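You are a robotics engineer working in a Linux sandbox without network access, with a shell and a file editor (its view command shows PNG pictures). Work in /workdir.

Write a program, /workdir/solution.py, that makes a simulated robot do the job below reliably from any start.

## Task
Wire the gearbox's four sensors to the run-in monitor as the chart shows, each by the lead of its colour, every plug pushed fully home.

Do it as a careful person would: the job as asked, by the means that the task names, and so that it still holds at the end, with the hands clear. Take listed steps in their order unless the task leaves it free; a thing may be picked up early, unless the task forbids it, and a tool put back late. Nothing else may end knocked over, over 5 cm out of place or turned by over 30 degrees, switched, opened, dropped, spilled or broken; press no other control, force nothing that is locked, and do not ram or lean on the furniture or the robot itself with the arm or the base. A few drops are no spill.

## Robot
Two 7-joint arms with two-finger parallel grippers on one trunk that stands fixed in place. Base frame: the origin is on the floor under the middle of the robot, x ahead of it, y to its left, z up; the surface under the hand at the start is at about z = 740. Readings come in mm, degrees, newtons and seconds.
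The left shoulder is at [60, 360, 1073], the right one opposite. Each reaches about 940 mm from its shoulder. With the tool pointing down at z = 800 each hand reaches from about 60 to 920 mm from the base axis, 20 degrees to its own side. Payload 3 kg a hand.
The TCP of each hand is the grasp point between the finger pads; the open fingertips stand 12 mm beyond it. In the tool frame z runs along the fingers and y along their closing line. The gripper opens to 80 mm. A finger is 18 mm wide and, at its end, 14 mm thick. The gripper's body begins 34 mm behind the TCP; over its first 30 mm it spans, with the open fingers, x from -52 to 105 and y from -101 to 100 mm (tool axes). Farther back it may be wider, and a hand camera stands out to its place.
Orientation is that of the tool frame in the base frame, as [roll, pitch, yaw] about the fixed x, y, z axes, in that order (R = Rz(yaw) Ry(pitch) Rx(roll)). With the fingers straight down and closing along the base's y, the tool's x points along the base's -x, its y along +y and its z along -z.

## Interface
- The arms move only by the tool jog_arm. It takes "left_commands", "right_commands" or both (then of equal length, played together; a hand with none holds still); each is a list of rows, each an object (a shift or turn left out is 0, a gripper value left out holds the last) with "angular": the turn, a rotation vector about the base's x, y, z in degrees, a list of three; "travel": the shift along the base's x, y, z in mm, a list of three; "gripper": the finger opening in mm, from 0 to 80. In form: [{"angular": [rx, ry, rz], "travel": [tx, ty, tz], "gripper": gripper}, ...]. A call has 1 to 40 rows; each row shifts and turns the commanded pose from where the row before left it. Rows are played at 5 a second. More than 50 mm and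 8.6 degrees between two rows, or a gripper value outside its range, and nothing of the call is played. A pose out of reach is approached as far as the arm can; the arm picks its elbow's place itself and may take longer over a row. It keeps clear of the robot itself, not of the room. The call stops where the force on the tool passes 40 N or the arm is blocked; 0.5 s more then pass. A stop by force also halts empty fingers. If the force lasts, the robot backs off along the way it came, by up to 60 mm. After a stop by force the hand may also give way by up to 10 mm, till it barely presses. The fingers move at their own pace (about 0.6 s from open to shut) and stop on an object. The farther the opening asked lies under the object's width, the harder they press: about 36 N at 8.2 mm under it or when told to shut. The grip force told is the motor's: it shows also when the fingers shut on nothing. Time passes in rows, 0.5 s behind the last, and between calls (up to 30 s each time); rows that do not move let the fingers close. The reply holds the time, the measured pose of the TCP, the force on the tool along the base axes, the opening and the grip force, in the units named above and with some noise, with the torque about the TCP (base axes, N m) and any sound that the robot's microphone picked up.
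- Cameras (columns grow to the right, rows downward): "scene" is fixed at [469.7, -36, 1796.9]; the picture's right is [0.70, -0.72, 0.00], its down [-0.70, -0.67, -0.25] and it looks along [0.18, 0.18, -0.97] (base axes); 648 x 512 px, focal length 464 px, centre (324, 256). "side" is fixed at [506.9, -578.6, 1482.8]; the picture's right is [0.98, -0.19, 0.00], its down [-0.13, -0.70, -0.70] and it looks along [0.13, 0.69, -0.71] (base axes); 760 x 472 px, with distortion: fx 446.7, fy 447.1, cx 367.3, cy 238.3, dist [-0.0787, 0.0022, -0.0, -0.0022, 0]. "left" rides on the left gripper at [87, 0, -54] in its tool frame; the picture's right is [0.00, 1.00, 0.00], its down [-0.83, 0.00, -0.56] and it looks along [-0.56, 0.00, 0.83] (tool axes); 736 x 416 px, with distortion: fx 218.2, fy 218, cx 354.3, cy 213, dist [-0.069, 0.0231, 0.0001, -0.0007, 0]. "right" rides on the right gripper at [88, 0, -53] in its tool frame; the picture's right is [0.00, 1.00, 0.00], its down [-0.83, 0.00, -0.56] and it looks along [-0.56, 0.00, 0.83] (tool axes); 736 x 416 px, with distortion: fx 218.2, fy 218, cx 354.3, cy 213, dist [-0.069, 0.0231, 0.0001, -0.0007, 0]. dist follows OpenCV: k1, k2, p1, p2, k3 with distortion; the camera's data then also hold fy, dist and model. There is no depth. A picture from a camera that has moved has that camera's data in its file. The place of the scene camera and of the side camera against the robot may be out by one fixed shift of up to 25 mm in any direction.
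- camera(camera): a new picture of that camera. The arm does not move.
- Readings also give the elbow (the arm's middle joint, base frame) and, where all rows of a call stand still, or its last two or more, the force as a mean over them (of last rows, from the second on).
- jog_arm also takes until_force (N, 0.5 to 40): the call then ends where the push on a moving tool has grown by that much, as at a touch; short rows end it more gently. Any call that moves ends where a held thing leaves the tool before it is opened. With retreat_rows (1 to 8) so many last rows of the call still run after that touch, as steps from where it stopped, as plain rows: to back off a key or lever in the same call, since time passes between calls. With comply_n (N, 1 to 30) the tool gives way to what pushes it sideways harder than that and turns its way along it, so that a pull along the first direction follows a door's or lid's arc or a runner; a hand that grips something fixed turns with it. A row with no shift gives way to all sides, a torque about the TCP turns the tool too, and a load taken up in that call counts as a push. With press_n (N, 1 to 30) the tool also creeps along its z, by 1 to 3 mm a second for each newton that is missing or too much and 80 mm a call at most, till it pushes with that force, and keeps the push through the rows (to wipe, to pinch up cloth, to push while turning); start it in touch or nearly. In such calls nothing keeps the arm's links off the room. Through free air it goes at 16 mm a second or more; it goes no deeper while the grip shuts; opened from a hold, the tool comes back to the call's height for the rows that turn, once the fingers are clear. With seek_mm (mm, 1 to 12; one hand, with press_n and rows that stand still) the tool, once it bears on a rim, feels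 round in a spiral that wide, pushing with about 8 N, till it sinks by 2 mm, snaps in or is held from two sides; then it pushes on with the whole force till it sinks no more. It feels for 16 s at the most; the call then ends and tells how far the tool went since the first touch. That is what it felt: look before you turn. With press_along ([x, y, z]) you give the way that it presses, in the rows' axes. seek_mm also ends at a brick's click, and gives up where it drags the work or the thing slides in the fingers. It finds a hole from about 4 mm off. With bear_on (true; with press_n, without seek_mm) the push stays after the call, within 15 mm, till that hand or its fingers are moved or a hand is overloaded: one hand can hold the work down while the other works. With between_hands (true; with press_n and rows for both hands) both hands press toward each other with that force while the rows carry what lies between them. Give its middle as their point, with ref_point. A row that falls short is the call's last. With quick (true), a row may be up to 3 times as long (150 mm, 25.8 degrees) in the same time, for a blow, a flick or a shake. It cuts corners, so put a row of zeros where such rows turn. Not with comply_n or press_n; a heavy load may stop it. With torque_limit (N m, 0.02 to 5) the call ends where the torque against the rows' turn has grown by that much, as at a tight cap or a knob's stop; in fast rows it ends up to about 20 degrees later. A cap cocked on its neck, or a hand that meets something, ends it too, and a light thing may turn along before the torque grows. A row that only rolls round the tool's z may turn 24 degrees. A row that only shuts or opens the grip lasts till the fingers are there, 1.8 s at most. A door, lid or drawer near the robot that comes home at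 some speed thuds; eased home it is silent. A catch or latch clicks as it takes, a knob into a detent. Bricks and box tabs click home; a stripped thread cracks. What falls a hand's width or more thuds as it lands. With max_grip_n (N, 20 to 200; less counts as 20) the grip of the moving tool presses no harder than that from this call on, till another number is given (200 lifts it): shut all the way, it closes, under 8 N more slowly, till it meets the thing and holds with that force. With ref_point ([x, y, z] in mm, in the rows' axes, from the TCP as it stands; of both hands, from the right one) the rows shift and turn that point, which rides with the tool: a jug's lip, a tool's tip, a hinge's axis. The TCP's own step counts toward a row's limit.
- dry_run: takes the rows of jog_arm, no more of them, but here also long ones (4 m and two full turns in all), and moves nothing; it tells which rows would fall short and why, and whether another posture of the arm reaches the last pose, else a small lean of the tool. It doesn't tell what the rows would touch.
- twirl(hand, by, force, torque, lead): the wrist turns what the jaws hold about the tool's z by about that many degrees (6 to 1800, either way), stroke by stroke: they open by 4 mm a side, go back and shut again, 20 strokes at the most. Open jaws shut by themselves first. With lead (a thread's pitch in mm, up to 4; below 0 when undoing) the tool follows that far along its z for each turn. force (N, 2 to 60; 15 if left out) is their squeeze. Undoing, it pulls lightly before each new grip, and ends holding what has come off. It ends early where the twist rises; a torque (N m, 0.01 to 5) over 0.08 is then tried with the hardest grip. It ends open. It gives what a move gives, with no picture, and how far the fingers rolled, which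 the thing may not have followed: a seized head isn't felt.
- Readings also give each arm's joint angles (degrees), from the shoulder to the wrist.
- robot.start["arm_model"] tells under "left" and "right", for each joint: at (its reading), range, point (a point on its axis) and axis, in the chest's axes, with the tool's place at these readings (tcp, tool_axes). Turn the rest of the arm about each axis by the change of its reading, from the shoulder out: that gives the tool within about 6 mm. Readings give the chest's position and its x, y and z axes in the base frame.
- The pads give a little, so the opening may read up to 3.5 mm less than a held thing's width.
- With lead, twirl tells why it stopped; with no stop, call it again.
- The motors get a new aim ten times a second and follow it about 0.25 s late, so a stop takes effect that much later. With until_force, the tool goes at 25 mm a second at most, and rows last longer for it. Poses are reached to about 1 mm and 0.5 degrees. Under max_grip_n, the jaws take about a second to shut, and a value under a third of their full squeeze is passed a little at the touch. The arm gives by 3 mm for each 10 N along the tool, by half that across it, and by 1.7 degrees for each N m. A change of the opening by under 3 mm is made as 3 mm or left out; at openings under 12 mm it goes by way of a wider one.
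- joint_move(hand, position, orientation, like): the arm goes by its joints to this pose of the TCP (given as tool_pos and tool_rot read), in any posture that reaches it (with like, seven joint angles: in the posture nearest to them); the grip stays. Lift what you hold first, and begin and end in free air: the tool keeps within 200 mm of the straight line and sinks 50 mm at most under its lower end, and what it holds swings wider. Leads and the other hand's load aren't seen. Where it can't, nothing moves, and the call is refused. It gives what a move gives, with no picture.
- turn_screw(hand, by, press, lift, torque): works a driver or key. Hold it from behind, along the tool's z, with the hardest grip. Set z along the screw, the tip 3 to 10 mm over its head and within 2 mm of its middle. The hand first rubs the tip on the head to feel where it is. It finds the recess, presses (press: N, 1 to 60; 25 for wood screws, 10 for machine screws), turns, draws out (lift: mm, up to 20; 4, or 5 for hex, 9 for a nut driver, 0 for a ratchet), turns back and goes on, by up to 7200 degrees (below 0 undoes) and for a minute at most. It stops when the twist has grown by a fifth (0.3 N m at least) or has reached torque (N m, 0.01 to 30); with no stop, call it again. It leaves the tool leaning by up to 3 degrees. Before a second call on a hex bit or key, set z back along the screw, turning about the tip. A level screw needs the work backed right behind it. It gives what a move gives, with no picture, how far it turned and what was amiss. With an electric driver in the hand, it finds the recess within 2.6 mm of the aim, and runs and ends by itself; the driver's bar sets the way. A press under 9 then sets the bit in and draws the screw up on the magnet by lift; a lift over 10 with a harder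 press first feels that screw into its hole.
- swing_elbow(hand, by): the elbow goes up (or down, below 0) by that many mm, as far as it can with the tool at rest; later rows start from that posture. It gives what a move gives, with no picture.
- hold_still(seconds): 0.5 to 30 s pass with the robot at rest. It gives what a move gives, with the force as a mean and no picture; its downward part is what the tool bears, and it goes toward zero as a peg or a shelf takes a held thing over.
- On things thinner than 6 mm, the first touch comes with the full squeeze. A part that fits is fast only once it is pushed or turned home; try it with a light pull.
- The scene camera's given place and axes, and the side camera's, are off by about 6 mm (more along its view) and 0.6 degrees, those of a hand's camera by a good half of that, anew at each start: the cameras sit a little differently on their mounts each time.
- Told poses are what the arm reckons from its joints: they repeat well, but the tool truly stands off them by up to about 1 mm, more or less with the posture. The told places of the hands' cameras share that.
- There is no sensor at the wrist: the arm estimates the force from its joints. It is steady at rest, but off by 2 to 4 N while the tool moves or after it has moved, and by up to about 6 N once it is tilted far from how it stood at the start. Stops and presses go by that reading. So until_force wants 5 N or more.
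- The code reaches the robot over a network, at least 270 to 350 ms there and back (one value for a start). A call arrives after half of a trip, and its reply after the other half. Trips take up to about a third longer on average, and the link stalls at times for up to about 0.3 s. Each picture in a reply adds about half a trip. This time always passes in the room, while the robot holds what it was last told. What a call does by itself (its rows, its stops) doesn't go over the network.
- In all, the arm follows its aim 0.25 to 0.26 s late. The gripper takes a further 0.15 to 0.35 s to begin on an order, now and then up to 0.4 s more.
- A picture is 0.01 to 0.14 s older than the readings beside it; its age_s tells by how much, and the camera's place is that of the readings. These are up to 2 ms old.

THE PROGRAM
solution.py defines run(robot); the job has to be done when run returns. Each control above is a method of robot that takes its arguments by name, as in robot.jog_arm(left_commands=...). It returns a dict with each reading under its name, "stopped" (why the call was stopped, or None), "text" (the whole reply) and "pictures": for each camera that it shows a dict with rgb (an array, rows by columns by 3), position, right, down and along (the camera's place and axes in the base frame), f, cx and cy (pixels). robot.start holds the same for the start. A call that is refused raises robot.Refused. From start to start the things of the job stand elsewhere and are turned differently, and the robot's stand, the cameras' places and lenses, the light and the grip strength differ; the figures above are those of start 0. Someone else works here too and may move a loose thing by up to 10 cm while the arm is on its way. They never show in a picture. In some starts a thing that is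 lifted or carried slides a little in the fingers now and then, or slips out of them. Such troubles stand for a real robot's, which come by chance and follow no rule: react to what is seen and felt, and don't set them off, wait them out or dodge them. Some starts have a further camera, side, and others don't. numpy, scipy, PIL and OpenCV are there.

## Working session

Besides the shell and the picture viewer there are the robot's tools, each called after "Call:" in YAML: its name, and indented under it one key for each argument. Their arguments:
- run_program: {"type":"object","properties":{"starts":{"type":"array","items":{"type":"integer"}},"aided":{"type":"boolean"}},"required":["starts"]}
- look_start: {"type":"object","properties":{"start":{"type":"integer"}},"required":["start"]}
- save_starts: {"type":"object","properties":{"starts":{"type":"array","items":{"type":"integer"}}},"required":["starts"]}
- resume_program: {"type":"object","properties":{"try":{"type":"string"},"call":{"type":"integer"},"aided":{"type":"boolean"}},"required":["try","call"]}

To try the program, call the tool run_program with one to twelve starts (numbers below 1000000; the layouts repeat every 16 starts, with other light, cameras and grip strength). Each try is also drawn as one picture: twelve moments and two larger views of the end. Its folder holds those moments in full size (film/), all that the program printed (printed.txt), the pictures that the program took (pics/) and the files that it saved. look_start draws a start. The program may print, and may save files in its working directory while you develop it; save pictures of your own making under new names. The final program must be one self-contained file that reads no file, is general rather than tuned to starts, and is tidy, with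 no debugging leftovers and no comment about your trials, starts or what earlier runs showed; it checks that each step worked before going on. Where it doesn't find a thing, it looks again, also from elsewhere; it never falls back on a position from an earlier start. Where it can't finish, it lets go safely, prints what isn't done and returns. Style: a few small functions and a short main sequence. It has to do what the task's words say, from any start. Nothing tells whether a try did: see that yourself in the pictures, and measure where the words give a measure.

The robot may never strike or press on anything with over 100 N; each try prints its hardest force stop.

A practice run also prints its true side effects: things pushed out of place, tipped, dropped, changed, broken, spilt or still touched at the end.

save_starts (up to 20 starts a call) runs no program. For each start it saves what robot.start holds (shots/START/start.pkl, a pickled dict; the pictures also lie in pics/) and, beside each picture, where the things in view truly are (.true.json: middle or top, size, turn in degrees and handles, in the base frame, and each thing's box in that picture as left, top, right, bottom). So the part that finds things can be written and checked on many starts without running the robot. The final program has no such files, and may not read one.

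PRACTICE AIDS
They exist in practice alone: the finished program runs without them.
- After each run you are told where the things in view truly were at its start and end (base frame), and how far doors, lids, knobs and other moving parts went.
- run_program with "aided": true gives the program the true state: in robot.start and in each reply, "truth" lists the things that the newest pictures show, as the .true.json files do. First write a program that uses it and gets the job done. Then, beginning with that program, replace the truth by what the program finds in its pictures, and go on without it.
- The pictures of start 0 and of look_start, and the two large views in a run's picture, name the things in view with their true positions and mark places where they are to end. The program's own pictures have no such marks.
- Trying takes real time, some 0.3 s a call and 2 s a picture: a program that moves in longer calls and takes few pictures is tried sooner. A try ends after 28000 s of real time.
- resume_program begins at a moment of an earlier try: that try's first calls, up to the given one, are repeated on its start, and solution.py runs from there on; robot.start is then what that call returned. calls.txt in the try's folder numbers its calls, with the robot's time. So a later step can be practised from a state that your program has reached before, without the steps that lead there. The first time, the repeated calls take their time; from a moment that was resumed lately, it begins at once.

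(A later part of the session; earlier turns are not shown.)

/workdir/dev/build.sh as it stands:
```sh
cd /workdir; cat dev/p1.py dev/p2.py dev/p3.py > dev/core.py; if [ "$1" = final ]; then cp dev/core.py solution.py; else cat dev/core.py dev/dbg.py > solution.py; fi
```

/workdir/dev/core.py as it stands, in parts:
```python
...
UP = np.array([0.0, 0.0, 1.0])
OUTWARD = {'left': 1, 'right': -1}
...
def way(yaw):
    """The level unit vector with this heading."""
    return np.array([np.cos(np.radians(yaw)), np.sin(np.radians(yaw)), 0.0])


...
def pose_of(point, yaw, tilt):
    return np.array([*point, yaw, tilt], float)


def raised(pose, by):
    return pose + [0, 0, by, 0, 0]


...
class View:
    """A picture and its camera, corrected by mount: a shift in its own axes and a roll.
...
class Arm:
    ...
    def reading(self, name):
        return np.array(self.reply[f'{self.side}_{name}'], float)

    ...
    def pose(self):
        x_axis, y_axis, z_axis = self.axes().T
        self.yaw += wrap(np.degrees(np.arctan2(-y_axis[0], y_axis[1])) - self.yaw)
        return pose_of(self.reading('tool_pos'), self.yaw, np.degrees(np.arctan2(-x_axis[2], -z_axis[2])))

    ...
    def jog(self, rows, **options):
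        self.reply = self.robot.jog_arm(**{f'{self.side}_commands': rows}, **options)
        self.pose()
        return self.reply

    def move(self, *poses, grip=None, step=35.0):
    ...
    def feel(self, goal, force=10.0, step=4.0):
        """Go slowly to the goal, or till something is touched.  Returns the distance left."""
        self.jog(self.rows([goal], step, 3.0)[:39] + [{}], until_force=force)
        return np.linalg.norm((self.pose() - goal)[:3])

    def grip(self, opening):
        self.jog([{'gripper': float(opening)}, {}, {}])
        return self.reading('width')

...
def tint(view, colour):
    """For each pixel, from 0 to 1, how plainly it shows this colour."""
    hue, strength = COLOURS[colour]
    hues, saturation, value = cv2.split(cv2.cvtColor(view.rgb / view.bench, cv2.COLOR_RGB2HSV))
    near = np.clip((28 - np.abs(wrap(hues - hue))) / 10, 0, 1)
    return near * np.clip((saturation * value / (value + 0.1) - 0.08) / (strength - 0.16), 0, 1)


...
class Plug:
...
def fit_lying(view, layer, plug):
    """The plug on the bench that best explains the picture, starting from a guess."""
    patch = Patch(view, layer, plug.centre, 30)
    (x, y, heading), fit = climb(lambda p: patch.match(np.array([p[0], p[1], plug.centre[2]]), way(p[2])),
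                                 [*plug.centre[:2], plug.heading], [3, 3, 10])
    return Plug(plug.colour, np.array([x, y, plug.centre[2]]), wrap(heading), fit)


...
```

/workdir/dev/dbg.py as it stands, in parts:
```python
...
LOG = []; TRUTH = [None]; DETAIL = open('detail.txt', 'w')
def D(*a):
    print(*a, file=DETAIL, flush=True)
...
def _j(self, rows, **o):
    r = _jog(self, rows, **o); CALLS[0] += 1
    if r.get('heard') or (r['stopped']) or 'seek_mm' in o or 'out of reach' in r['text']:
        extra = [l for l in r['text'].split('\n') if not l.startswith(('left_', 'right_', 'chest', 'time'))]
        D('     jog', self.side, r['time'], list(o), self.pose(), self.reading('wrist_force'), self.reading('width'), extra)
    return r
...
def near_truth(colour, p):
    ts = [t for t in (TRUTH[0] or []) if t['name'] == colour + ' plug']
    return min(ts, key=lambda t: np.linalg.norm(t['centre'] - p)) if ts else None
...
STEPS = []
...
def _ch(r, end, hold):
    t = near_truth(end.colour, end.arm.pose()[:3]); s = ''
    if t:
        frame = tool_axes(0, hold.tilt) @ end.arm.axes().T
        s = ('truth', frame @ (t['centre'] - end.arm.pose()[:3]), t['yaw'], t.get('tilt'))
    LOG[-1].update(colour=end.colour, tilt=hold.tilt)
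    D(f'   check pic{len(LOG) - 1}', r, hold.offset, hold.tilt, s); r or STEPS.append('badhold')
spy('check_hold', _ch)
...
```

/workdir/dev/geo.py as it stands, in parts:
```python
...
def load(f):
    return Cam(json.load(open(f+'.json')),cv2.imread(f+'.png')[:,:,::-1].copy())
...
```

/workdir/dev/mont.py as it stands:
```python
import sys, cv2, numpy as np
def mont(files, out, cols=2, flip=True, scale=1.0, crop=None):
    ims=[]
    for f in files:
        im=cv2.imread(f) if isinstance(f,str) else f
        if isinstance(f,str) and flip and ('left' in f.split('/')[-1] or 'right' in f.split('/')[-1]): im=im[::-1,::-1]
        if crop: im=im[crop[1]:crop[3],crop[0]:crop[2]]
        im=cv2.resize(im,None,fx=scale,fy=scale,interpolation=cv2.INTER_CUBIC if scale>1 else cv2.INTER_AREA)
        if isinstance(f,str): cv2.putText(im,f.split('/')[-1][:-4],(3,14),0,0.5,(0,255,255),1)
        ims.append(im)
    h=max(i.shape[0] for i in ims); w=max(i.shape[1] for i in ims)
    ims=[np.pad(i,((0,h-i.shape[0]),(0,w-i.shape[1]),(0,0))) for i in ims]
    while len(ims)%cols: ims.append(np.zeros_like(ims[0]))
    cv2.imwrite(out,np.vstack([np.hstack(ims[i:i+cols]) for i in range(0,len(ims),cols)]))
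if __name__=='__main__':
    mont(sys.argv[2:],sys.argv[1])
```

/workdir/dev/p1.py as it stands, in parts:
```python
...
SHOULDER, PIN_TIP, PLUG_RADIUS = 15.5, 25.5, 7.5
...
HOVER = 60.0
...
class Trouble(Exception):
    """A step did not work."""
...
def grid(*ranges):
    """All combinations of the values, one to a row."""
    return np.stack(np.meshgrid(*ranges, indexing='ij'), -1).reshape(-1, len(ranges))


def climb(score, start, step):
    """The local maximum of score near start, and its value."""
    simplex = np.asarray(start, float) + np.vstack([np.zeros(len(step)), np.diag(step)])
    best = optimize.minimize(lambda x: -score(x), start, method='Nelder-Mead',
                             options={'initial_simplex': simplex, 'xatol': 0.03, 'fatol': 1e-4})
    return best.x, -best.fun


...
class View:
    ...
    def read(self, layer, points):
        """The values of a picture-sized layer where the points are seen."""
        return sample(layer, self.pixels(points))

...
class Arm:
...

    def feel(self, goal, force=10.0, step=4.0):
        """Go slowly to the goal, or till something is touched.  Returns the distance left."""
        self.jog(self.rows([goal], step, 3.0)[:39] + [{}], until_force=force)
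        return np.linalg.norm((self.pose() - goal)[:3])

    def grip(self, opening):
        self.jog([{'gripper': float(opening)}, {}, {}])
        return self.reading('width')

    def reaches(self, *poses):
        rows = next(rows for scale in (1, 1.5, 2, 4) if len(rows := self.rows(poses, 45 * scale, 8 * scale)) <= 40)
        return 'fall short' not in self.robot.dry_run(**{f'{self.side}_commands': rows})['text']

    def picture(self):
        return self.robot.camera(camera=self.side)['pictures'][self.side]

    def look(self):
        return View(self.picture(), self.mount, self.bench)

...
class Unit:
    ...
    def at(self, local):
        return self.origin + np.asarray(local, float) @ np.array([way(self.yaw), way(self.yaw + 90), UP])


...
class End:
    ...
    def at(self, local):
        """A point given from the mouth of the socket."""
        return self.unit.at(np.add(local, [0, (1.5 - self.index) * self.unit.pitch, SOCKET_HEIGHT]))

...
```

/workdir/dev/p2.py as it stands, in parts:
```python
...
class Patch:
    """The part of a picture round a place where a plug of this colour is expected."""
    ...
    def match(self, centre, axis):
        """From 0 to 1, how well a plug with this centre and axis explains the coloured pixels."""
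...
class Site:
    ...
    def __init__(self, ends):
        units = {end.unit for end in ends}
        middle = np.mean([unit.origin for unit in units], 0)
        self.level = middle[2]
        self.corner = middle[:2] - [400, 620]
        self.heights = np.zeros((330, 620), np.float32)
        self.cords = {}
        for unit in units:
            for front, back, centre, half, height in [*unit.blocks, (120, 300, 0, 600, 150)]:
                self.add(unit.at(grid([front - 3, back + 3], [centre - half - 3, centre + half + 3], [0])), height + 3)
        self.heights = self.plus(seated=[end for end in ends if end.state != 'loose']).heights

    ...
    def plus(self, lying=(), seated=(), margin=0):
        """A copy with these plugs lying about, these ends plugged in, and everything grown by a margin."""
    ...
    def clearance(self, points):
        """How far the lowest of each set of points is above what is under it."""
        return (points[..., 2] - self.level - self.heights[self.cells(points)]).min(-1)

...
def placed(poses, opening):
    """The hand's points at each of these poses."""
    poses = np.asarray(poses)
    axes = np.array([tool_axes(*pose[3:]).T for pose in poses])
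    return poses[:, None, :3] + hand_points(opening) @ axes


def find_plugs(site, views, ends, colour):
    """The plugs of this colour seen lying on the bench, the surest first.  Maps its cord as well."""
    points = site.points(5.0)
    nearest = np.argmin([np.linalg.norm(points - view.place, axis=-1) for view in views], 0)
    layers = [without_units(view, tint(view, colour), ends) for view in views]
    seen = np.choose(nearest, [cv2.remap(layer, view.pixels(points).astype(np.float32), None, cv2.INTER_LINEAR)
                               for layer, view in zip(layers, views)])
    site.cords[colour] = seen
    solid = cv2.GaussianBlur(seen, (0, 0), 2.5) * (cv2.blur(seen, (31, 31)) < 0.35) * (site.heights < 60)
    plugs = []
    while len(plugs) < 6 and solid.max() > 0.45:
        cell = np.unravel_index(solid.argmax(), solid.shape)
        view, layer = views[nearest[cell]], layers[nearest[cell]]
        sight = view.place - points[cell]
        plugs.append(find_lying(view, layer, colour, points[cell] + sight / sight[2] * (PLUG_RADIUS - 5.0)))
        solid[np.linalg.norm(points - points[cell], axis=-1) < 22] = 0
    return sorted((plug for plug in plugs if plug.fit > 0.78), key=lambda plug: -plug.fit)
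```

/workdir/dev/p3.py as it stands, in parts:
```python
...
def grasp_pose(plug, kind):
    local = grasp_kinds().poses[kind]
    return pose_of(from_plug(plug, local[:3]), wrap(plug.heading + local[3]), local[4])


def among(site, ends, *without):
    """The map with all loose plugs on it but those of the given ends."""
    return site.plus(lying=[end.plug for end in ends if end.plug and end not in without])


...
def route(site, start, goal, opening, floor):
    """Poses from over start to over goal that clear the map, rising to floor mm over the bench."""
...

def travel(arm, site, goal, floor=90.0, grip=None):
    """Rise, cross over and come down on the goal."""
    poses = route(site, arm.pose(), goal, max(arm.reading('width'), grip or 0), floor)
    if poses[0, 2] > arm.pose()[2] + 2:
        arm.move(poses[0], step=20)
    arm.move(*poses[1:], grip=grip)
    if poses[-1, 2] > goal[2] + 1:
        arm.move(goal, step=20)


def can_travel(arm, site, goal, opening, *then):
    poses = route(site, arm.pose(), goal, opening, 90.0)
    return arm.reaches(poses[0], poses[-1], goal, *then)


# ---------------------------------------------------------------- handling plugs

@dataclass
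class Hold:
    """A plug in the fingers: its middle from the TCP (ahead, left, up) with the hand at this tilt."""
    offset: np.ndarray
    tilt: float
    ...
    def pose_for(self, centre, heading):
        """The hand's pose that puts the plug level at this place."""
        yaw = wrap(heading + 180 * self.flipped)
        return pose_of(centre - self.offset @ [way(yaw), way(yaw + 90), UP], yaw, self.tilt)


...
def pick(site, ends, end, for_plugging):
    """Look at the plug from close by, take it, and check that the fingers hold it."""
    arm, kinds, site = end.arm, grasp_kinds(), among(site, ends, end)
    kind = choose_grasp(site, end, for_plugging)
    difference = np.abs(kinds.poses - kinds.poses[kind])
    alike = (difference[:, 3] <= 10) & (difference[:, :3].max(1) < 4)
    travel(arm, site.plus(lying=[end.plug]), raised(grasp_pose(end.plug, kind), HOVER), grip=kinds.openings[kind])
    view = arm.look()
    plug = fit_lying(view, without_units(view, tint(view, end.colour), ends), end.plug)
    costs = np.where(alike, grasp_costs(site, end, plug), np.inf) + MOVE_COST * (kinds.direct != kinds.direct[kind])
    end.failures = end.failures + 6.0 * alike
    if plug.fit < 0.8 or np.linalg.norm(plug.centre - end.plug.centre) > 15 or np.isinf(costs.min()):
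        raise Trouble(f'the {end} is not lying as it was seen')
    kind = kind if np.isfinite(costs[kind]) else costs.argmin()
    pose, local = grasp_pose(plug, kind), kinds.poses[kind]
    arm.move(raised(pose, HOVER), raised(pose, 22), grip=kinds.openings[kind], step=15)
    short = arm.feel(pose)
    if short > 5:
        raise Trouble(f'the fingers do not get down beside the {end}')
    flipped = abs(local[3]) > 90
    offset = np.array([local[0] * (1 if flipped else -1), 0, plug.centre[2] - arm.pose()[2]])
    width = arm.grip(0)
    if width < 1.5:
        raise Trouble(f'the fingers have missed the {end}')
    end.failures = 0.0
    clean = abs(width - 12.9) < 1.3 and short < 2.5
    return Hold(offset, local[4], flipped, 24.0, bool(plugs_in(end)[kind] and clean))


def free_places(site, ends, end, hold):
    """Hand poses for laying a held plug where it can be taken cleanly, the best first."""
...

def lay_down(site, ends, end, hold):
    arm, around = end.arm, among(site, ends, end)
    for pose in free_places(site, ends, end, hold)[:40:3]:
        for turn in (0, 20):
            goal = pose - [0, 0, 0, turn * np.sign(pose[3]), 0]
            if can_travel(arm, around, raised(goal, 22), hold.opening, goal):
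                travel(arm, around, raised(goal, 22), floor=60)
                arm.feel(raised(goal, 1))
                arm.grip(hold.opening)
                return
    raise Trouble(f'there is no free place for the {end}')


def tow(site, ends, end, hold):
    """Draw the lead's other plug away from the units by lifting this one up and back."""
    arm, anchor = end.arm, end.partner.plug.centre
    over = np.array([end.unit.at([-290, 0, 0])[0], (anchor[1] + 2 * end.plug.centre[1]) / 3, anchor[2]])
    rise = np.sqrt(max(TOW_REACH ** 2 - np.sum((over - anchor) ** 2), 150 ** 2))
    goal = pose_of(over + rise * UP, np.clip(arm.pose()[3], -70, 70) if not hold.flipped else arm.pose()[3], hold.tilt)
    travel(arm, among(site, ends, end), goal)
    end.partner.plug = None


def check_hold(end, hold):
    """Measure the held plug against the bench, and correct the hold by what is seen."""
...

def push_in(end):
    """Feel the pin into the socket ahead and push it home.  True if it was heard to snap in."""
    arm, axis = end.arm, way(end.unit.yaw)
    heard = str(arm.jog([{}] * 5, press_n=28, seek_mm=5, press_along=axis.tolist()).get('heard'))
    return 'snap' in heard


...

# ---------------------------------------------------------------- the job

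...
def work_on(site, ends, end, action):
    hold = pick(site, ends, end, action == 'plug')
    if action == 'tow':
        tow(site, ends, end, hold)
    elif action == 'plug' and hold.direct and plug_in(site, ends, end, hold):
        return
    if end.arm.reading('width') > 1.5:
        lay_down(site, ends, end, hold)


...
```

Call:
run_program:
  starts: [14,4]
  aided: true

```text
start 14: the program ran to its end; ended at 1095 s after 579 calls; force stops 0; side effects: none; picture: runs/016_start14/film.png
truly, at the start (base frame, mm): red lead middle [701.0, -26.0, 743.0]; red plug middle [738.0, 257.0, 747.0], turned -7.0 degrees; red plug middle [665.0, -308.0, 747.0], turned -7.0 degrees; blue lead middle [609.0, -48.0, 743.0]; blue plug middle [551.0, 220.0, 747.0], turned 38.0 degrees; blue plug middle [575.0, -327.0, 747.0], turned -9.0 degrees; yellow lead middle [664.0, 99.0, 743.0]; yellow plug middle [690.0, 383.0, 747.0], turned -2.0 degrees; yellow plug middle [635.0, -185.0, 747.0], turned -5.0 degrees; green lead middle [597.0, 126.0, 743.0]; green plug middle [624.0, 409.0, 747.0], turned -5.0 degrees; green plug middle [571.0, -158.0, 747.0], turned -5.0 degrees
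truly, at the end (base frame, mm): red lead middle [701.0, -26.0, 743.0]; red plug middle [738.0, 257.0, 747.0], turned -7.0 degrees; red plug middle [665.0, -308.0, 747.0], turned -7.0 degrees; blue lead middle [599.0, -51.0, 743.0]; blue plug middle [510.0, 205.0, 747.0], turned 42.0 degrees; blue plug middle [575.0, -327.0, 747.0], turned -9.0 degrees; yellow lead middle [664.0, 99.0, 743.0]; yellow plug middle [690.0, 383.0, 747.0], turned -2.0 degrees; yellow plug middle [635.0, -185.0, 747.0], turned -5.0 degrees; green lead middle [585.0, 121.0, 743.0]; green plug middle [625.0, 399.0, 747.0], turned -6.0 degrees; green plug middle [578.0, -163.0, 747.0], turned -2.0 degrees
['red plug for socket 1 of the gearbox', 'red plug for socket 3 of the monitor', 'blue plug for socket 2 of the gearbox', 'blue plug for socket 1 of the monitor', 'yellow plug for socket 3 of the gearbox', 'yellow plug for socket 4 of the monitor', 'green plug for socket 4 of the gearbox', 'green plug for socket 2 of the monitor']
gg:p badhold gg:p badhold gg:p badhold gg:p badhold gg:p badhold gg:p badhold gg:p badhold gg:p badhold gg:p badhold gg:p badhold gg:p badhold gg:p badhold gg:p badhold gg:p badhold gg:p badhold gg:p badhold gg:p badhold gg:p badhold gg:p badhold gg:p badhold gg:p badhold gg:p badhold gg:p badhold gg:p badhold

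start 4: the program ran to its end; ended at 987 s after 499 calls; force stops 1, the hardest at 40 N; side effects: none; picture: runs/016_start4/film.png
truly, at the start (base frame, mm): red lead middle [480.0, -106.0, 743.0]; red plug middle [450.0, 177.0, 747.0], turned 6.0 degrees; red plug middle [509.0, -389.0, 747.0], turned 6.0 degrees; blue lead middle [561.0, -22.0, 743.0]; blue plug middle [521.0, 246.0, 747.0], turned -6.0 degrees; blue plug middle [544.0, -285.0, 747.0], turned -24.0 degrees; yellow lead middle [547.0, 101.0, 743.0]; yellow plug middle [581.0, 383.0, 747.0], turned -7.0 degrees; yellow plug middle [508.0, -181.0, 747.0], turned -7.0 degrees; green lead middle [428.0, -7.0, 743.0]; green plug middle [425.0, 278.0, 747.0], turned 1.0 degrees; green plug middle [431.0, -291.0, 747.0], turned 1.0 degrees
truly, at the end (base frame, mm): red lead middle [521.0, 28.0, 770.0]; red plug middle [619.0, 239.0, 786.0], turned -92.0 degrees; red plug middle [619.0, -185.0, 786.0], turned 91.0 degrees; blue lead middle [488.0, 34.0, 758.0]; blue plug middle [620.0, 180.0, 786.0], turned -89.0 degrees; blue plug middle [620.0, -82.0, 786.0], turned -92.0 degrees; yellow lead middle [516.0, -35.0, 759.0]; yellow plug middle [619.0, 120.0, 786.0], turned -92.0 degrees; yellow plug middle [620.0, -238.0, 786.0], turned -89.0 degrees; green lead middle [481.0, -29.0, 757.0]; green plug middle [619.0, 60.0, 785.0], turned -86.0 degrees; green plug middle [619.0, -134.0, 785.0], turned 98.0 degrees
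the left arm cannot reach its goal
the blue plug for socket 2 of the gearbox is not lying as it was seen
[]
gg:p T gg:p badhold gg:p badhold gg:p badhold gg:p badhold gg:p badhold gg:p badhold gg:p badhold gg:p badhold gg:p bm:p badhold bm:p bg:p T yg:p bg:p rm:p gm:p nosnap gm:p rg:p ym:p m ym:p
```

```bash
cd /workdir; head -8 runs/016_start14/detail.txt | cut -c1-250; echo; sed -n '1,8p;50,200p' runs/016_start4/detail.txt | cut -c1-330 | grep -v "^t=\|hold \["; cat > dev/show.py <<'E'
import sys,pickle,glob,numpy as np,cv2
sys.path.insert(0,'/workdir/dev')
from mont import mont
def show(run,sel,out='v/a.png',cols=4,crop=None,scale=1):
    log=pickle.load(open(f'/workdir/runs/{run}/log.pkl','rb')); ims=[]
    for l in log:
        if (l['n'] in sel if not isinstance(sel,str) else l['tag']==sel):
            im=l['pic']['rgb'][::-1,::-1,::-1].copy()
            if crop: im=im[crop[1]:crop[3],crop[0]:crop[2]].copy()
            cv2.putText(im,f"{l['n']} {l['tag']}",(3,12),0,.45,(0,255,255),1); ims.append(im)
    if out: mont(ims,'/workdir/'+out,cols=cols,scale=scale)
    return ims
if __name__=='__main__':
    show(sys.argv[1],[int(a) for a in sys.argv[2:]],cols=2)
E
python -c "
from dev.show import *
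a=show('016_start14','check_hold',None,crop=(290,70,470,250))[:2]+show('016_start4','check_hold',None,crop=(290,70,470,250))[6:]
b=show('016_start4','gap',None,crop=(290,110,470,290))
mont(a+b,'v/a.png',cols=8,scale=1.05)"
```

```text
t=43.1 pic14 rg[-48,57]86 rm[-122,200]-97 bg[-233,20]127 bm[-212,218]-99 yg[-96,184]88 ym[-152,75]-97 gg[-161,209]86 gm[-215,48]-95
  -> plug green plug for socket 4 of the gearbox
   grasp [-11.    0.    7.7   0.   20. ] 0.0
   hold [11.   0.  -7.1] True 13.0
   check pic15 False [11.   0.  -7.1] 20.0 ('truth', array([12.1, -0.9, -6.1]), -129.0, 70)
   laid [-162.  189.] [755.1  84.4  19.5]
t=86.3 pic18 rg[-47,57]87 rm[-122,200]-98 bg[-267,3]135 bm[-212,218]-99 yg[-96,184]88 ym[-151,75]-95 gg[-160,201]84 gm[-216,48]-101
  -> plug green plug for socket 4 of the gearbox

  -> plug green plug for socket 4 of the gearbox
   grasp [-11.    0.    7.7   0.   20. ] 0.0
     jog left 53.2 [] [438.9 263.4 865.1  74.6  14.2] [ 1.3  0.1 -0.5] 24.3 ['left hand out of reach, approached as far as the arm can: row 11 (row 11: joint 7 at its end (1 is at the shoulder); short by 6.0 mm and 3.0 degrees)', "left joints allow a turn about the tool's z of: [320.0, 0.0]"]
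   TROUBLE the left arm cannot reach its goal
  -> plug green plug for socket 4 of the gearbox
   grasp [ -9.    0.    7.7 -20.   20. ] 1.7
  -> plug green plug for socket 4 of the gearbox
   grasp [-11.    0.    7.7   0.   20. ] 0.0
   check pic45 False [11.   0.  -8.1] 20.0 ('truth', array([ 9.7, -2.7, -7.5]), -128.0, 71)
   laid [-221.  107.] [756.3  90.2  19.8]
  -> plug green plug for socket 4 of the gearbox
   grasp [-11.    0.    7.7   0.   20. ] 0.1
   check pic49 True [15.1 -0.3 -8.7] 20.0 ('truth', array([10. , -3.1, -6.6]), -118.0, 78)
     jog left 442.6 ['press_n', 'seek_mm', 'press_along'] [609.1  62.6 792.9   1.5  17.9] [0.1 0.6 1.6] 12.9 ["left joints allow a turn about the tool's z of: [250.0, -130.0]", 'the left tool went since the first touch: [9.5, 2.7, 0.0]', 'heard: snap', 'stops so far: 1, the hardest at 40 N', 'stopped in row 5 (left hand): it san
   push True [-25.1   2.7   8.1]
   gap pic50 -2.0 [-15.2   0.1   0.2]
  -> plug blue plug for socket 1 of the monitor
   grasp [-9.   0.   8.2 70.  30. ] 7.0
   check pic54 False [ 9.   0.  -8.2] 30.0 ('truth', array([23.4, -1.9, -8.5]), 40.0, 61)
   laid [-180.   53.] [757.2 -90.1  29.9]
  -> plug blue plug for socket 1 of the monitor
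   grasp [-11.    0.    8.2   0.   30. ] 0.5
   check pic58 True [ 7.7 -0.3 -8.6] 30.0 ('truth', array([10.8,  0.4, -7.8]), -39.0, 60)
     jog right 538.9 ['press_n', 'seek_mm', 'press_along'] [609.  -82.2 794.3   0.   27.9] [-6.1 -0.9  3.5] 12.9 ["right joints allow a turn about the tool's z of: [140.0, -300.0]", 'the right tool went since the first touch: [6.2, 0.5, 1.3]', 'heard: snap', 'stops so far: 1, the hardest at 40 N', 'stopped in row 5 (right hand):
   push True [-25.    0.4   9. ]
   gap pic59 -2.8 [-14.    0.6   0.7]
  -> plug blue plug for socket 2 of the gearbox
   grasp [-11.    0.    7.7   0.   20. ] 0.0
   TROUBLE the blue plug for socket 2 of the gearbox is not lying as it was seen
  -> plug yellow plug for socket 3 of the gearbox
   grasp [-11.    0.    7.7   0.   20. ] 0.0
   check pic66 True [15.5 -0.1 -9.1] 20.0 ('truth', array([11.6, -3. , -6.9]), -129.0, 70)
     jog left 614.2 ['press_n', 'seek_mm', 'press_along'] [608.1 122.7 794.4   0.9  17.8] [ 0.5 -0.5 -0.5] 12.9 ["left joints allow a turn about the tool's z of: [240.0, -140.0]", 'the left tool went since the first touch: [9.6, 3.3, 0.3]', 'heard: snap', 'stops so far: 1, the hardest at 40 N', 'stopped in row 5 (left hand): it 
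   push True [-25.5   2.8   9.6]
   gap pic67 -3.9 [-14.6   0.1   2.2]
  -> plug blue plug for socket 2 of the gearbox
   grasp [ -9.    0.    7.7 -20.   20. ] 1.7
   check pic71 True [ 12.4   0.1 -10.8] 20.0 ('truth', array([12.2, -3. , -9.2]), -81.0, 68)
     jog left 664.6 ['press_n', 'seek_mm', 'press_along'] [607.7 182.6 795.1   1.2  17.8] [-1.3  1.1  1.7] 12.7 ["left joints allow a turn about the tool's z of: [220.0, -150.0]", 'the left tool went since the first touch: [10.0, 3.7, -0.3]', 'heard: snap', 'stops so far: 1, the hardest at 40 N', 'stopped in row 5 (left hand): i
   push True [-25.4   2.7  10.3]
   gap pic72 -3.6 [-13.1   0.1   1.2]
  -> plug red plug for socket 3 of the monitor
   grasp [-11.    0.    8.2   0.   30. ] 0.6
   check pic76 True [ 7.8 -0.2 -9.2] 30.0 ('truth', array([10. ,  0.3, -8.3]), 40.0, 60)
     jog right 714.0 ['press_n', 'seek_mm', 'press_along'] [ 610.1 -186.2  795.1    0.2   27.7] [-4.   0.4 -1. ] 12.9 ["right joints allow a turn about the tool's z of: [180.0, -150.0]", 'the right tool went since the first touch: [7.5, 0.4, 0.7]', 'heard: snap', 'stops so far: 1, the hardest at 40 N', 'stopped in row 5 (right h
   push True [-25.    0.4   9.8]
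   gap pic77 -2.3 [-15.1   0.6   1.7]
  -> plug green plug for socket 2 of the monitor
   grasp [-11.    0.    8.2   0.   30. ] 0.7
   check pic81 True [ 7.5 -0.1 -8.6] 30.0 ('truth', array([11.2,  0.5, -7.7]), 39.0, 60)
     jog right 768.7 ['press_n', 'seek_mm', 'press_along'] [ 605.2 -135.1  797.     1.2   27.3] [-1.9  0.4  0. ] 12.9 ["right joints allow a turn about the tool's z of: [150.0, -300.0]", 'the right tool went since the first touch: [3.1, -0.2, 3.2]', 'stops so far: 1, the hardest at 40 N', 'stopped in row 5 (right hand): it sank 
   push False [-29.3  -0.5  11.7]
   laid [-198.  134.] [757.3 -90.1  29.9]
  -> plug green plug for socket 2 of the monitor
   grasp [-11.    0.    8.2   0.   30. ] 0.6
   check pic85 True [ 5.4 -0.1 -9.5] 30.0 ('truth', array([ 9.9, -0. , -8.8]), 42.0, 62)
     jog right 829.6 ['press_n', 'seek_mm', 'press_along'] [ 609.8 -134.2  794.8   -0.    26.8] [-2.7 -0.6 -0.9] 12.9 ["right joints allow a turn about the tool's z of: [150.0, -300.0]", 'the right tool went since the first touch: [7.0, 0.3, 1.6]', 'heard: snap', 'stops so far: 1, the hardest at 40 N', 'stopped in row 5 (right h
   push True [-24.7   0.4   9.5]
   gap pic86 -1.9 [-14.5   0.6   0.7]
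  -> plug red plug for socket 1 of the gearbox
   grasp [-11.    0.    7.7   0.   20. ] 0.0
   check pic90 True [ 17.6  -0.  -11. ] 20.0 ('truth', array([12.1, -2.2, -7.6]), -130.0, 70)
     jog left 879.2 ['press_n', 'seek_mm', 'press_along'] [606.8 242.2 795.6   0.7  17.4] [-0.6 -0.3 -0.2] 12.7 ["left joints allow a turn about the tool's z of: [200.0, -160.0]", 'the left tool went since the first touch: [9.2, 1.9, 0.5]', 'heard: snap', 'stops so far: 1, the hardest at 40 N', 'stopped in row 5 (left hand): it 
   push True [-25.7   2.3  10.8]
   gap pic91 -4.3 [-13.5   0.1   2.2]
  -> plug yellow plug for socket 4 of the monitor
   grasp [-9.   0.   8.2 40.  30. ] 11.8
     jog right 911.7 ['until_force'] [ 497.6 -154.7  758.9  -58.9   30. ] [-1.   0.6  3.5] 46.9 ["right joints allow a turn about the tool's z of: [60.0, -350.0]", 'stops so far: 1, the hardest at 40 N', "stopped in row 7 (right hand): the force on the tool changed by as much as was asked; the commanded pose now lies on the row'
   laid [-169.   12.] [759.9 -90.2  30. ]
  -> plug yellow plug for socket 4 of the monitor
   grasp [-11.    0.    8.2   0.   30. ] 0.6
   check pic98 True [ 7.6 -0.1 -8.6] 30.0 ('truth', array([ 9.8,  0.1, -8.4]), -138.0, 63)
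     jog right 969.7 ['press_n', 'seek_mm', 'press_along'] [ 610.3 -238.2  794.5    0.3   27.5] [-2.2 -0.4  0.6] 12.9 ["right joints allow a turn about the tool's z of: [210.0, -170.0]", 'the right tool went since the first touch: [7.9, 0.4, 1.4]', 'heard: snap', 'stops so far: 1, the hardest at 40 N', 'stopped in row 5 (right h
   push True [-25.3   0.4   9.2]
   gap pic99 -1.4 [-15.6   0.6   0.7]
```

View /workdir/v/a.png

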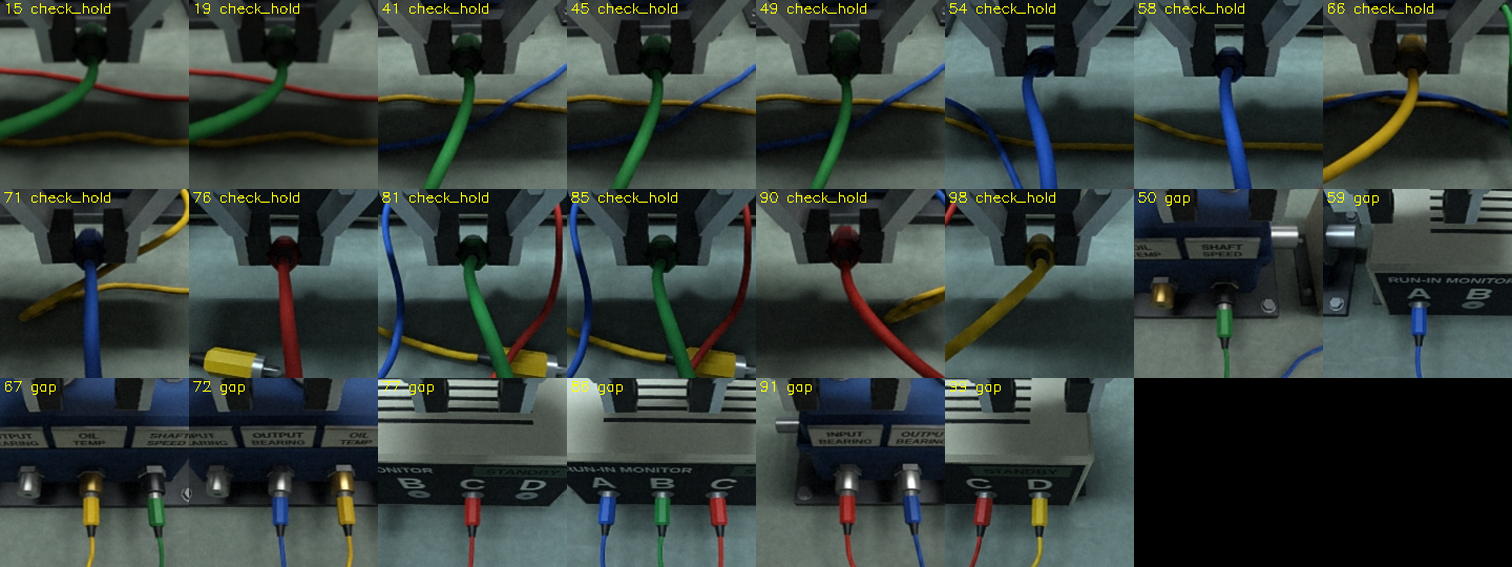

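```bash
cd /workdir; grep -n "passed its limit" runs/016_start4/detail.txt | cut -c1-400; grep "seek_mm" runs/016_start4/detail.txt | sed 's/.*stopped in row/stopped/' | sort | uniq -c | cut -c1-300; cat > dev/t17.py <<'E'
import sys, pickle; sys.path.insert(0,'dev')
from core import *
np.set_printoptions(suppress=True,precision=1,linewidth=170)
log=pickle.load(open('runs/016_start4/log.pkl','rb'))
for l in log:
    if l['tag'] in('pick','gap'):
        v=View(l['pic'],l['mount'],l['bench'])
        t=min((t for t in l['truth'] if 'plug' in t['name']),key=lambda t:np.linalg.norm((t['centre']-l['tcp'])[:2]))
        c=np.array(t['centre'],float); col=t['name'].split()[0]
        if l['tag']=='pick':
            c[2]=747.5; h=t['yaw']+90*OUTWARD[l['side']]
        else: h=0
        p=fit_lying(v,tint(v,col),Plug(col,c,h)); print(l['n'],l['tag'],l['side'],col,p.centre-c,round(p.fit,2))
E
python dev/t17.py
```

```text
17:     jog left 141.7 ['until_force'] [411.1 256.9 757.1  90.1  20.2] [ 1.4 -0.2 -0.9] 12.7 ["left joints allow a turn about the tool's z of: [360.0, -50.0]", 'stops so far: 1, the hardest at 40 N', 'stopped in row 7 (left hand): the force on the tool passed its limit at 40 N (the readings are from after the stop); the commanded pose is now the measured one']
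      4 stopped 5 (left hand): it sank and bears again, or is held from two sides; the commanded pose is now the measured one']
      5 stopped 5 (right hand): it sank and bears again, or is held from two sides; the commanded pose is now the measured one']
16 pick left green [-1.4  0.5  0. ] 0.99
20 pick left green [1.1 2.7 0. ] 0.99
24 pick left green [0.6 3.4 0. ] 1.0
28 pick left green [0.9 3.  0. ] 0.99
32 pick left green [0.9 2.6 0. ] 0.99
36 pick left green [0.6 3.3 0. ] 1.0
40 pick left green [0.9 2.8 0. ] 0.99
44 pick left green [1.2 3.  0. ] 1.0
48 pick left green [1.1 3.3 0. ] 0.99
50 gap left green [1.6 0.8 0. ] 0.97
53 pick right blue [-2.4 -1.1  0. ] 0.99
57 pick right blue [-2.2  4.8  0. ] 0.89
59 gap right blue [ 1.1 -0.5  0. ] 0.95
62 pick left blue [1.  2.7 0. ] 0.99
65 pick left yellow [-0.  3.  0.] 0.99
67 gap left yellow [2.2 1.3 0. ] 0.96
70 pick left blue [-0.9  0.7  0. ] 0.99
72 gap left blue [0.8 1.1 0. ] 0.97
75 pick right red [-0.1 -1.4  0. ] 0.99
77 gap right red [ 1.3 -0.4  0. ] 0.97
80 pick right green [-0.6 -1.6  0. ] 0.99
84 pick right green [-0.9 -0.8  0. ] 0.99
86 gap right green [ 0.7 -0.4  0. ] 0.96
89 pick left red [-0.1  0.7  0. ] 0.99
91 gap left red [1.5 1.  0. ] 0.99
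94 pick right yellow [-0.2  3.   0. ] 0.95
97 pick right yellow [-0.8  2.   0. ] 0.88
99 gap right yellow [ 1.3 -0.4  0. ] 0.97
```

```bash
cd /workdir; cat dev/core.py > solution.py; cat >> solution.py <<'E'

def run(robot):
    np.set_printoptions(suppress=True, precision=1, linewidth=160)
    for side, c, h, sock, tilt in (('right', [430, -158, 747.5], -96, [685, 16, 785], 30), ('left', [535, 304, 747.5], 82, [685, 270, 785], 20)):
        arm = Arm(robot, side); name = 'green plug' if side == 'right' else 'yellow plug'
        def truth(near):
            return min((t for t in robot.camera(camera=side)['truth'] if t['name'] == name), key=lambda t: np.linalg.norm(t['centre'] - near))
        if side == 'left':
            t = truth(np.array(c)); c, h = [*t['centre'][:2], 747.5], t['yaw'] + 90
        g = pose_of(np.array(c) - 11 * way(h) + 8.0 * UP, h, tilt)
        arm.move(raised(g, 100), raised(g, 22), grip=24); arm.feel(g); arm.grip(0); arm.move(raised(g, 80))
        far = pose_of(np.array(sock) + [-55, 0, 8], 0, tilt)
        arm.move(raised(far, 50) - [50, 0, 0, 0, 0], far)
        for mode in ('plain', 'seek'):
            for dy, dz in ((0, 0), (1.5, 0), (-3, 0), (0, 1.5), (0, -1.5), (0, 3), (0, -3), (3, 3), (4.5, 0))[:9 if side == 'right' else 7]:
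                arm.move(far); t = truth(arm.pose()[:3]); off = t['centre'] - arm.pose()[:3]
                if np.linalg.norm(off - [11, 0, -8]) > 10: print('lost', off); return
                ready = pose_of(np.array(sock) + [-25.5 - 6, dy, dz] - off, 0, tilt)
                arm.move(ready); t0 = arm.reply['time']
                if mode == 'plain': r = arm.jog([{'travel': [1.5, 0, 0]}] * 22, until_force=28)
                else: r = arm.jog([{}] * 5, press_n=28, seek_mm=6, press_along=[1, 0, 0])
                print(side[0], mode, dy, dz, 'off', off, t['tilt'], r.get('heard'), (arm.pose() - ready), arm.reading('wrist_force'), round(r['time'] - t0), flush=True)
                for k in range(3):
                    r = arm.jog([{'travel': [-2, 0, 0]}] * 14)
                    if not r['stopped']: break
                    print('   pull stopped')
        arm.move(far); arm.move(raised(far, 50) - [50, 0, 0, 0, 0], raised(g, 60), raised(g, 22)); arm.feel(g); arm.grip(24); arm.move(raised(g, 250) + [0, 100 * OUTWARD[side], 0, 0, 0])
E
```

```text
(no output)
```

Call:
run_program:
  starts: [0]
  aided: true

```text
start 0: the program ran to its end; ended at 443 s after 181 calls; force stops 0; side effects: none; picture: runs/017_start0/film.png
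truly, at the start (base frame, mm): red lead middle [574.0, 77.0, 743.0]; red plug middle [614.0, 358.0, 747.0], turned -8.0 degrees; red plug middle [535.0, -205.0, 747.0], turned -8.0 degrees; blue lead middle [611.0, 174.0, 743.0]; blue plug middle [647.0, 457.0, 747.0], turned -7.0 degrees; blue plug middle [576.0, -108.0, 747.0], turned -7.0 degrees; yellow lead middle [493.0, 22.0, 743.0]; yellow plug middle [535.0, 304.0, 747.0], turned -8.0 degrees; yellow plug middle [451.0, -259.0, 747.0], turned -8.0 degrees; green lead middle [463.0, 125.0, 743.0]; green plug middle [496.0, 408.0, 747.0], turned -6.0 degrees; green plug middle [430.0, -158.0, 747.0], turned -6.0 degrees
truly, at the end (base frame, mm): red lead middle [574.0, 77.0, 743.0]; red plug middle [614.0, 358.0, 747.0], turned -8.0 degrees; red plug middle [535.0, -205.0, 747.0], turned -8.0 degrees; blue lead middle [611.0, 174.0, 743.0]; blue plug middle [647.0, 457.0, 747.0], turned -7.0 degrees; blue plug middle [576.0, -108.0, 747.0], turned -7.0 degrees; yellow lead middle [468.0, 56.0, 744.0]; yellow plug middle [539.0, 309.0, 747.0], turned -37.0 degrees; yellow plug middle [458.0, -220.0, 747.0], turned -11.0 degrees; green lead middle [457.0, 126.0, 743.0]; green plug middle [494.0, 408.0, 747.0], turned -7.0 degrees; green plug middle [431.0, -156.0, 747.0], turned -3.0 degrees
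.5 -0.2 -0.7  0.2 -0.1] [-0.6 -0.9 -4.3] 5
r plain 0 -1.5 off [10.6 -0.2 -8.6] 90 snap [16.1  0.1  1.  -0.2 -0.9] [-2.7 -0.1 -2.6] 4
r plain 0 3 off [10.6  0.1 -8.5] 93 snap [16.6  0.2 -2.   0.3 -0.4] [ 0.5 -1.2 -4.9] 5
r plain 0 -3 off [10.1  0.3 -8.8] 90 None [ 6.7 -0.1 -0.8  0.1 -0.2] [ 0.5 -0.9 -2.5] 3
r plain 3 3 off [10.2 -0.1 -8.8] 90 None [ 7.2  0.1 -1.1 -0.5 -0.7] [-0.1 -2.5 -4. ] 3
r plain 4.5 0 off [ 9.8  0.  -8.1] 90 None [ 6.5  0.8 -0.2  0.  -0.2] [-1.5 -1.8 -2.2] 3
r seek 0 0 off [10.6 -0.7 -8.1] 91 snap [16.9 -0.5  1.6 -0.4 -2.7] [ 0.8 -2.1 -2.7] 5
r seek 1.5 0 off [10.5 -0.4 -7.8] 92 snap [16.9 -1.3  1.6 -0.8 -2.2] [-0.3 -2.1 -3.8] 5
r seek -3 0 off [ 9.8  0.4 -8.5] 93 snap [16.7  3.6  1.3 -0.1 -2.6] [ 0.1 -0.9 -1. ] 6
r seek 0 1.5 off [ 9.9  0.2 -8.5] 92 None [12.5  0.3 -2.8  0.3  0.9] [ 1.1 -1.2 -2.5] 11
r seek 0 -1.5 off [ 9.3  0.3 -7.8] 93 snap [16.7  0.   4.1  0.8 -3.1] [-0.9 -1.2 -2.3] 10
r seek 0 3 off [ 8.9  0.  -8.2] 91 snap [16.3  0.1 -0.5 -0.4 -1.7] [-1.3 -1.9 -3.1] 4
r seek 0 -3 off [ 8.7 -0.2 -8.6] 89 snap [16.2  0.   4.1 -0.1 -1.1] [ 1.6 -0.9 -3.5] 6
r seek 3 3 off [ 9.4  0.2 -8.8] 91 snap [17.2 -2.6 -2.1 -0.2 -1.3] [-0.3 -0.4 -2.8] 7
r seek 4.5 0 off [ 9.1 -0.4 -8.3] 90 snap [16.8 -4.5  0.2 -0.7 -0.9] [ 1.4 -0.1 -1.2] 6
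l plain 0 0 off [10.2 -0.7 -8.8] 89 None [12.9 -0.3 -1.2 -0.1 -0.1] [-1.4  2.3  0.1] 4
l plain 1.5 0 off [10.6 -0.8 -8.3] 92 None [12.9 -1.5 -1.2 -0.4 -0.6] [-7.1 -0.1  1.3] 4
l plain -3 0 off [10.5 -0.5 -8.6] 94 None [12.7  2.1 -1.4  0.5 -1.1] [-1.1  1.   0.1] 4
l plain 0 1.5 off [ 9.8  0.  -8.3] 95 snap [16.1  0.1 -1.   0.2 -0.4] [-4.7  3.4  2.3] 5
l plain 0 -1.5 off [ 9.8 -0.7 -8.2] 91 None [11.8 -0.1 -0.2 -0.2 -0.6] [-4.4  1.1  2.5] 4
l plain 0 3 off [10.  -0.7 -7.7] 95 snap [17.  -0.2 -1.4  0.2 -0.5] [-6.9 -0.4 -0.6] 5
l plain 0 -3 off [ 9.2 -0.4 -8.6] 89 None [ 7.  -0.5 -1.  -0.3 -0.4] [-2.2  0.   2.2] 3
l seek 0 0 off [ 8.8 -0.2 -8.9] 92 snap [16.3  0.1  0.9 -0.1 -1.6] [-2.8 -1.5 -1.3] 5
l seek 1.5 0 off [ 8.6  0.  -8.9] 91 snap [16.2 -0.8  0.8 -0.2 -1.3] [-3.5 -0.4  0.2] 6
l seek -3 0 off [ 8.7 -0.2 -8.7] 91 snap [16.3  3.   0.8  0.7 -1.3] [-1.8 -0.1 -1. ] 5
l seek 0 1.5 off [ 9.   0.  -8.8] 92 snap [17.1  0.3 -0.5  0.2 -2.7] [-4.6  1.5 -0.1] 5
l seek 0 -1.5 off [ 8.2 -0.7 -8. ] 92 snap [16.3 -0.2  2.1 -0.3 -3.2] [-1.   0.5 -1.9] 6
l seek 0 3 off [ 8.2 -0.5 -7.9] 96 snap [16.5  0.  -2.   0.1 -1.7] [-2.2 -0.3 -0.8] 6
l seek 0 -3 off [ 8.2 -0.3 -8.5] 93 None [13.6  0.7  2.2 -0.3 -1.1] [ 1.2  0.8 -1.4] 6
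```

```bash
cd /workdir; python - <<'E'
s=open('dev/p1.py').read()
a=s.index("    def feel(self"); b=s.index("    def grip(self")
s=s[:a]+'''    def feel(self, goal, step=2.5):
        """Go slowly to the goal, or till something is touched.  Returns the distance left."""
        rows = self.rows([goal], step, 3.0) + [{}]
        for first in range(0, len(rows), 40):
            if self.jog(rows[first:first + 40], until_force=10)['stopped']:
                break
        return np.linalg.norm((self.pose() - goal)[:3])

'''+s[b:]
open('dev/p1.py','w').write(s)
s=open('dev/p2.py').read()
s=s.replace("grid([front - 3, back + 3], [centre - half - 3, centre + half + 3], [0])), height + 3)","grid([front - 4, back + 4], [centre - half - 4, centre + half + 4], [0])), height + 4)")
open('dev/p2.py','w').write(s)
s=open('dev/p3.py').read()
a=s.index("def travel("); b=s.index("# ---------------------------------------------------------------- handling plugs")
s=s[:a]+'''def travel(arm, site, goal, floor=90.0, grip=None):
    """Rise, cross over and come down on the goal, feeling the way where there is little room."""
    opening = max(arm.reading('width'), grip or 0)
    poses = route(site, arm.pose(), goal, opening, floor)
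    if poses[0, 2] > arm.pose()[2] + 2:
        arm.move(poses[0], step=20)
    arm.move(*poses[1:], grip=grip)
    if site.plus(margin=8).clearance(placed([goal], opening))[0] > 0:
        arm.move(goal, step=20)
    elif arm.feel(goal, step=5) > 4:
        raise Trouble(f'the {arm.side} hand has met something on its way down')


def can_travel(arm, site, goal, opening, *then):
    """Whether the arm gets there with some turn of the wrist to spare."""
    poses = route(site, arm.pose(), goal, opening, 90.0)
    spare = [0, 0, 0, 8 * np.sign(goal[3]), 0]
    return arm.reaches(poses[0], *(pose + spare for pose in (poses[-1], goal, *then)))


'''+s[b:]
s=s.replace("""    travel(arm, site.plus(lying=[end.plug]), raised(grasp_pose(end.plug, kind), HOVER), grip=kinds.openings[kind])
""","""    end.failures = end.failures + 6.0 * alike + 2.0
    travel(arm, site.plus(lying=[end.plug]), raised(grasp_pose(end.plug, kind), HOVER), grip=kinds.openings[kind])
""").replace("    end.failures = end.failures + 6.0 * alike\n    if plug.fit","    if plug.fit")
s=s.replace("""    arm.move(raised(pose, HOVER), raised(pose, 22), grip=kinds.openings[kind], step=15)
    short = arm.feel(pose)
""","""    arm.move(raised(pose, HOVER), grip=kinds.openings[kind], step=15)
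    short = arm.feel(raised(pose, 16), step=5)
    short = arm.feel(pose) if short < 3 else short + 16
""")
a=s.index("def lay_down"); b=s.index("def tow(")
s=s[:a]+'''def lay_down(site, ends, end, hold):
    arm, around = end.arm, among(site, ends, end)
    for pose, turn in itertools.product(free_places(site, ends, end, hold)[:30:3], (0, 15, 30)):
        goal = pose - [0, 0, 0, turn * np.sign(pose[3]), 0]
        if around.clearance(placed([raised(goal, 1)], 30))[0] < 0 or not can_travel(arm, around, goal, hold.opening):
            continue
        try:
            travel(arm, around, raised(goal, 25), floor=60)
        except Trouble:
            continue
        arm.feel(raised(goal, 1))
        arm.grip(hold.opening)
        return
    raise Trouble(f'there is no free place for the {end}')


'''+s[b:]
a=s.index("def push_in("); b=s.index("# ---------------------------------------------------------------- the job")
s=s[:a]+'''def snapped(reply):
    return 'snap' in str(reply.get('heard'))


def push_in(end, spiral):
    """Feel the pin into the socket ahead and push it home.  True if it is heard to snap in."""
    arm, axis = end.arm, way(end.unit.yaw)
    reply = arm.jog([{}] * 5, press_n=30, seek_mm=spiral, press_along=axis.tolist())
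    if snapped(reply) or 'sank' not in str(reply['stopped']):
        return snapped(reply)
    return any(snapped(arm.jog([{'travel': (step * axis).tolist()}] * int(21 / step), until_force=36))
               for step in (1.5, 3.0))


def gap(end):
    """How far the plug seen in this end's socket is short of home; None if there is none."""
    arm = end.arm
    arm.move(pose_of(end.at([5, 0, 135]), end.unit.yaw, -10))
    view, axis = arm.look(), way(end.unit.yaw)
    patch = Patch(view, tint(view, end.colour), end.at([-22, 0, 0]), 30)
    (short, _), fit = climb(lambda p: patch.match(end.at([-SHOULDER - p[0], p[1], 0]), axis), [2, 0], [3, 1])
    return short if fit > 0.8 else None


def plug_in(site, ends, end, hold):
    """Carry the held plug to its socket and push it in.  False if it stays in the fingers."""
    arm, unit = end.arm, end.unit
    travel(arm, among(site, ends, end), pose_of(end.at([-100, 0, 12]), unit.yaw, 0))
    check_hold(end, copy.copy(hold))
    ready = hold.pose_for(end.at([-PIN_TIP - 22, 0, 0]), unit.yaw)
    for spiral in (6, 10):
        if arm.reading('width') < 11:
            return False
        arm.move(ready, step=15)
        if push_in(end, spiral):
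            break
        arm.move(arm.pose() - [*(15 * way(unit.yaw)), 0, 0], ready, step=4)
    else:
        return False
    end.state = 'home'
    arm.grip(hold.opening)
    arm.move(raised(arm.pose(), 30) - [*(8 * way(unit.yaw)), 0, 0], step=10)
    arm.move(pose_of(end.at([-55, 0, 125]), unit.yaw, 15))
    gap(end)
    return True


'''+s[b:]
s=s.replace("""    elif action == 'plug' and hold.direct and plug_in(site, ends, end, hold):
        return
""","""    elif action == 'plug' and hold.direct:
        if plug_in(site, ends, end, hold):
            return
        end.failures = 3.0
""")
open('dev/p3.py','w').write(s)
s=open('dev/dbg.py').read()
s=s.replace("('left_', 'right_', 'chest', 'time')","('left_', 'right_', 'chest', 'time', 'stops so', 'left joints', 'right joints')").replace("self.reading('width'), extra)","self.reading('width'), [e.replace('; the commanded pose is now the measured one', '') for e in extra])")
s+='''
_push = push_in
def push_in(end, *a):
    end.arm.picture(); LOG[-1].update(tag='ready', colour=end.colour)
    t = near_truth(end.colour, end.arm.pose()[:3])
    D(f'   ready pic{len(LOG) - 1}', t and (t['centre'] - end.arm.pose()[:3], t.get('tilt')), end.arm.reading('joint angles').round().astype(int).tolist())
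    return _push(end, *a)
'''
s=s.replace("; r or STEPS.append('badhold')","")
open('dev/dbg.py','w').write(s)
E
sh dev/build.sh; python -c "import ast;ast.parse(open('solution.py').read())"
```

```text
(no output)
```

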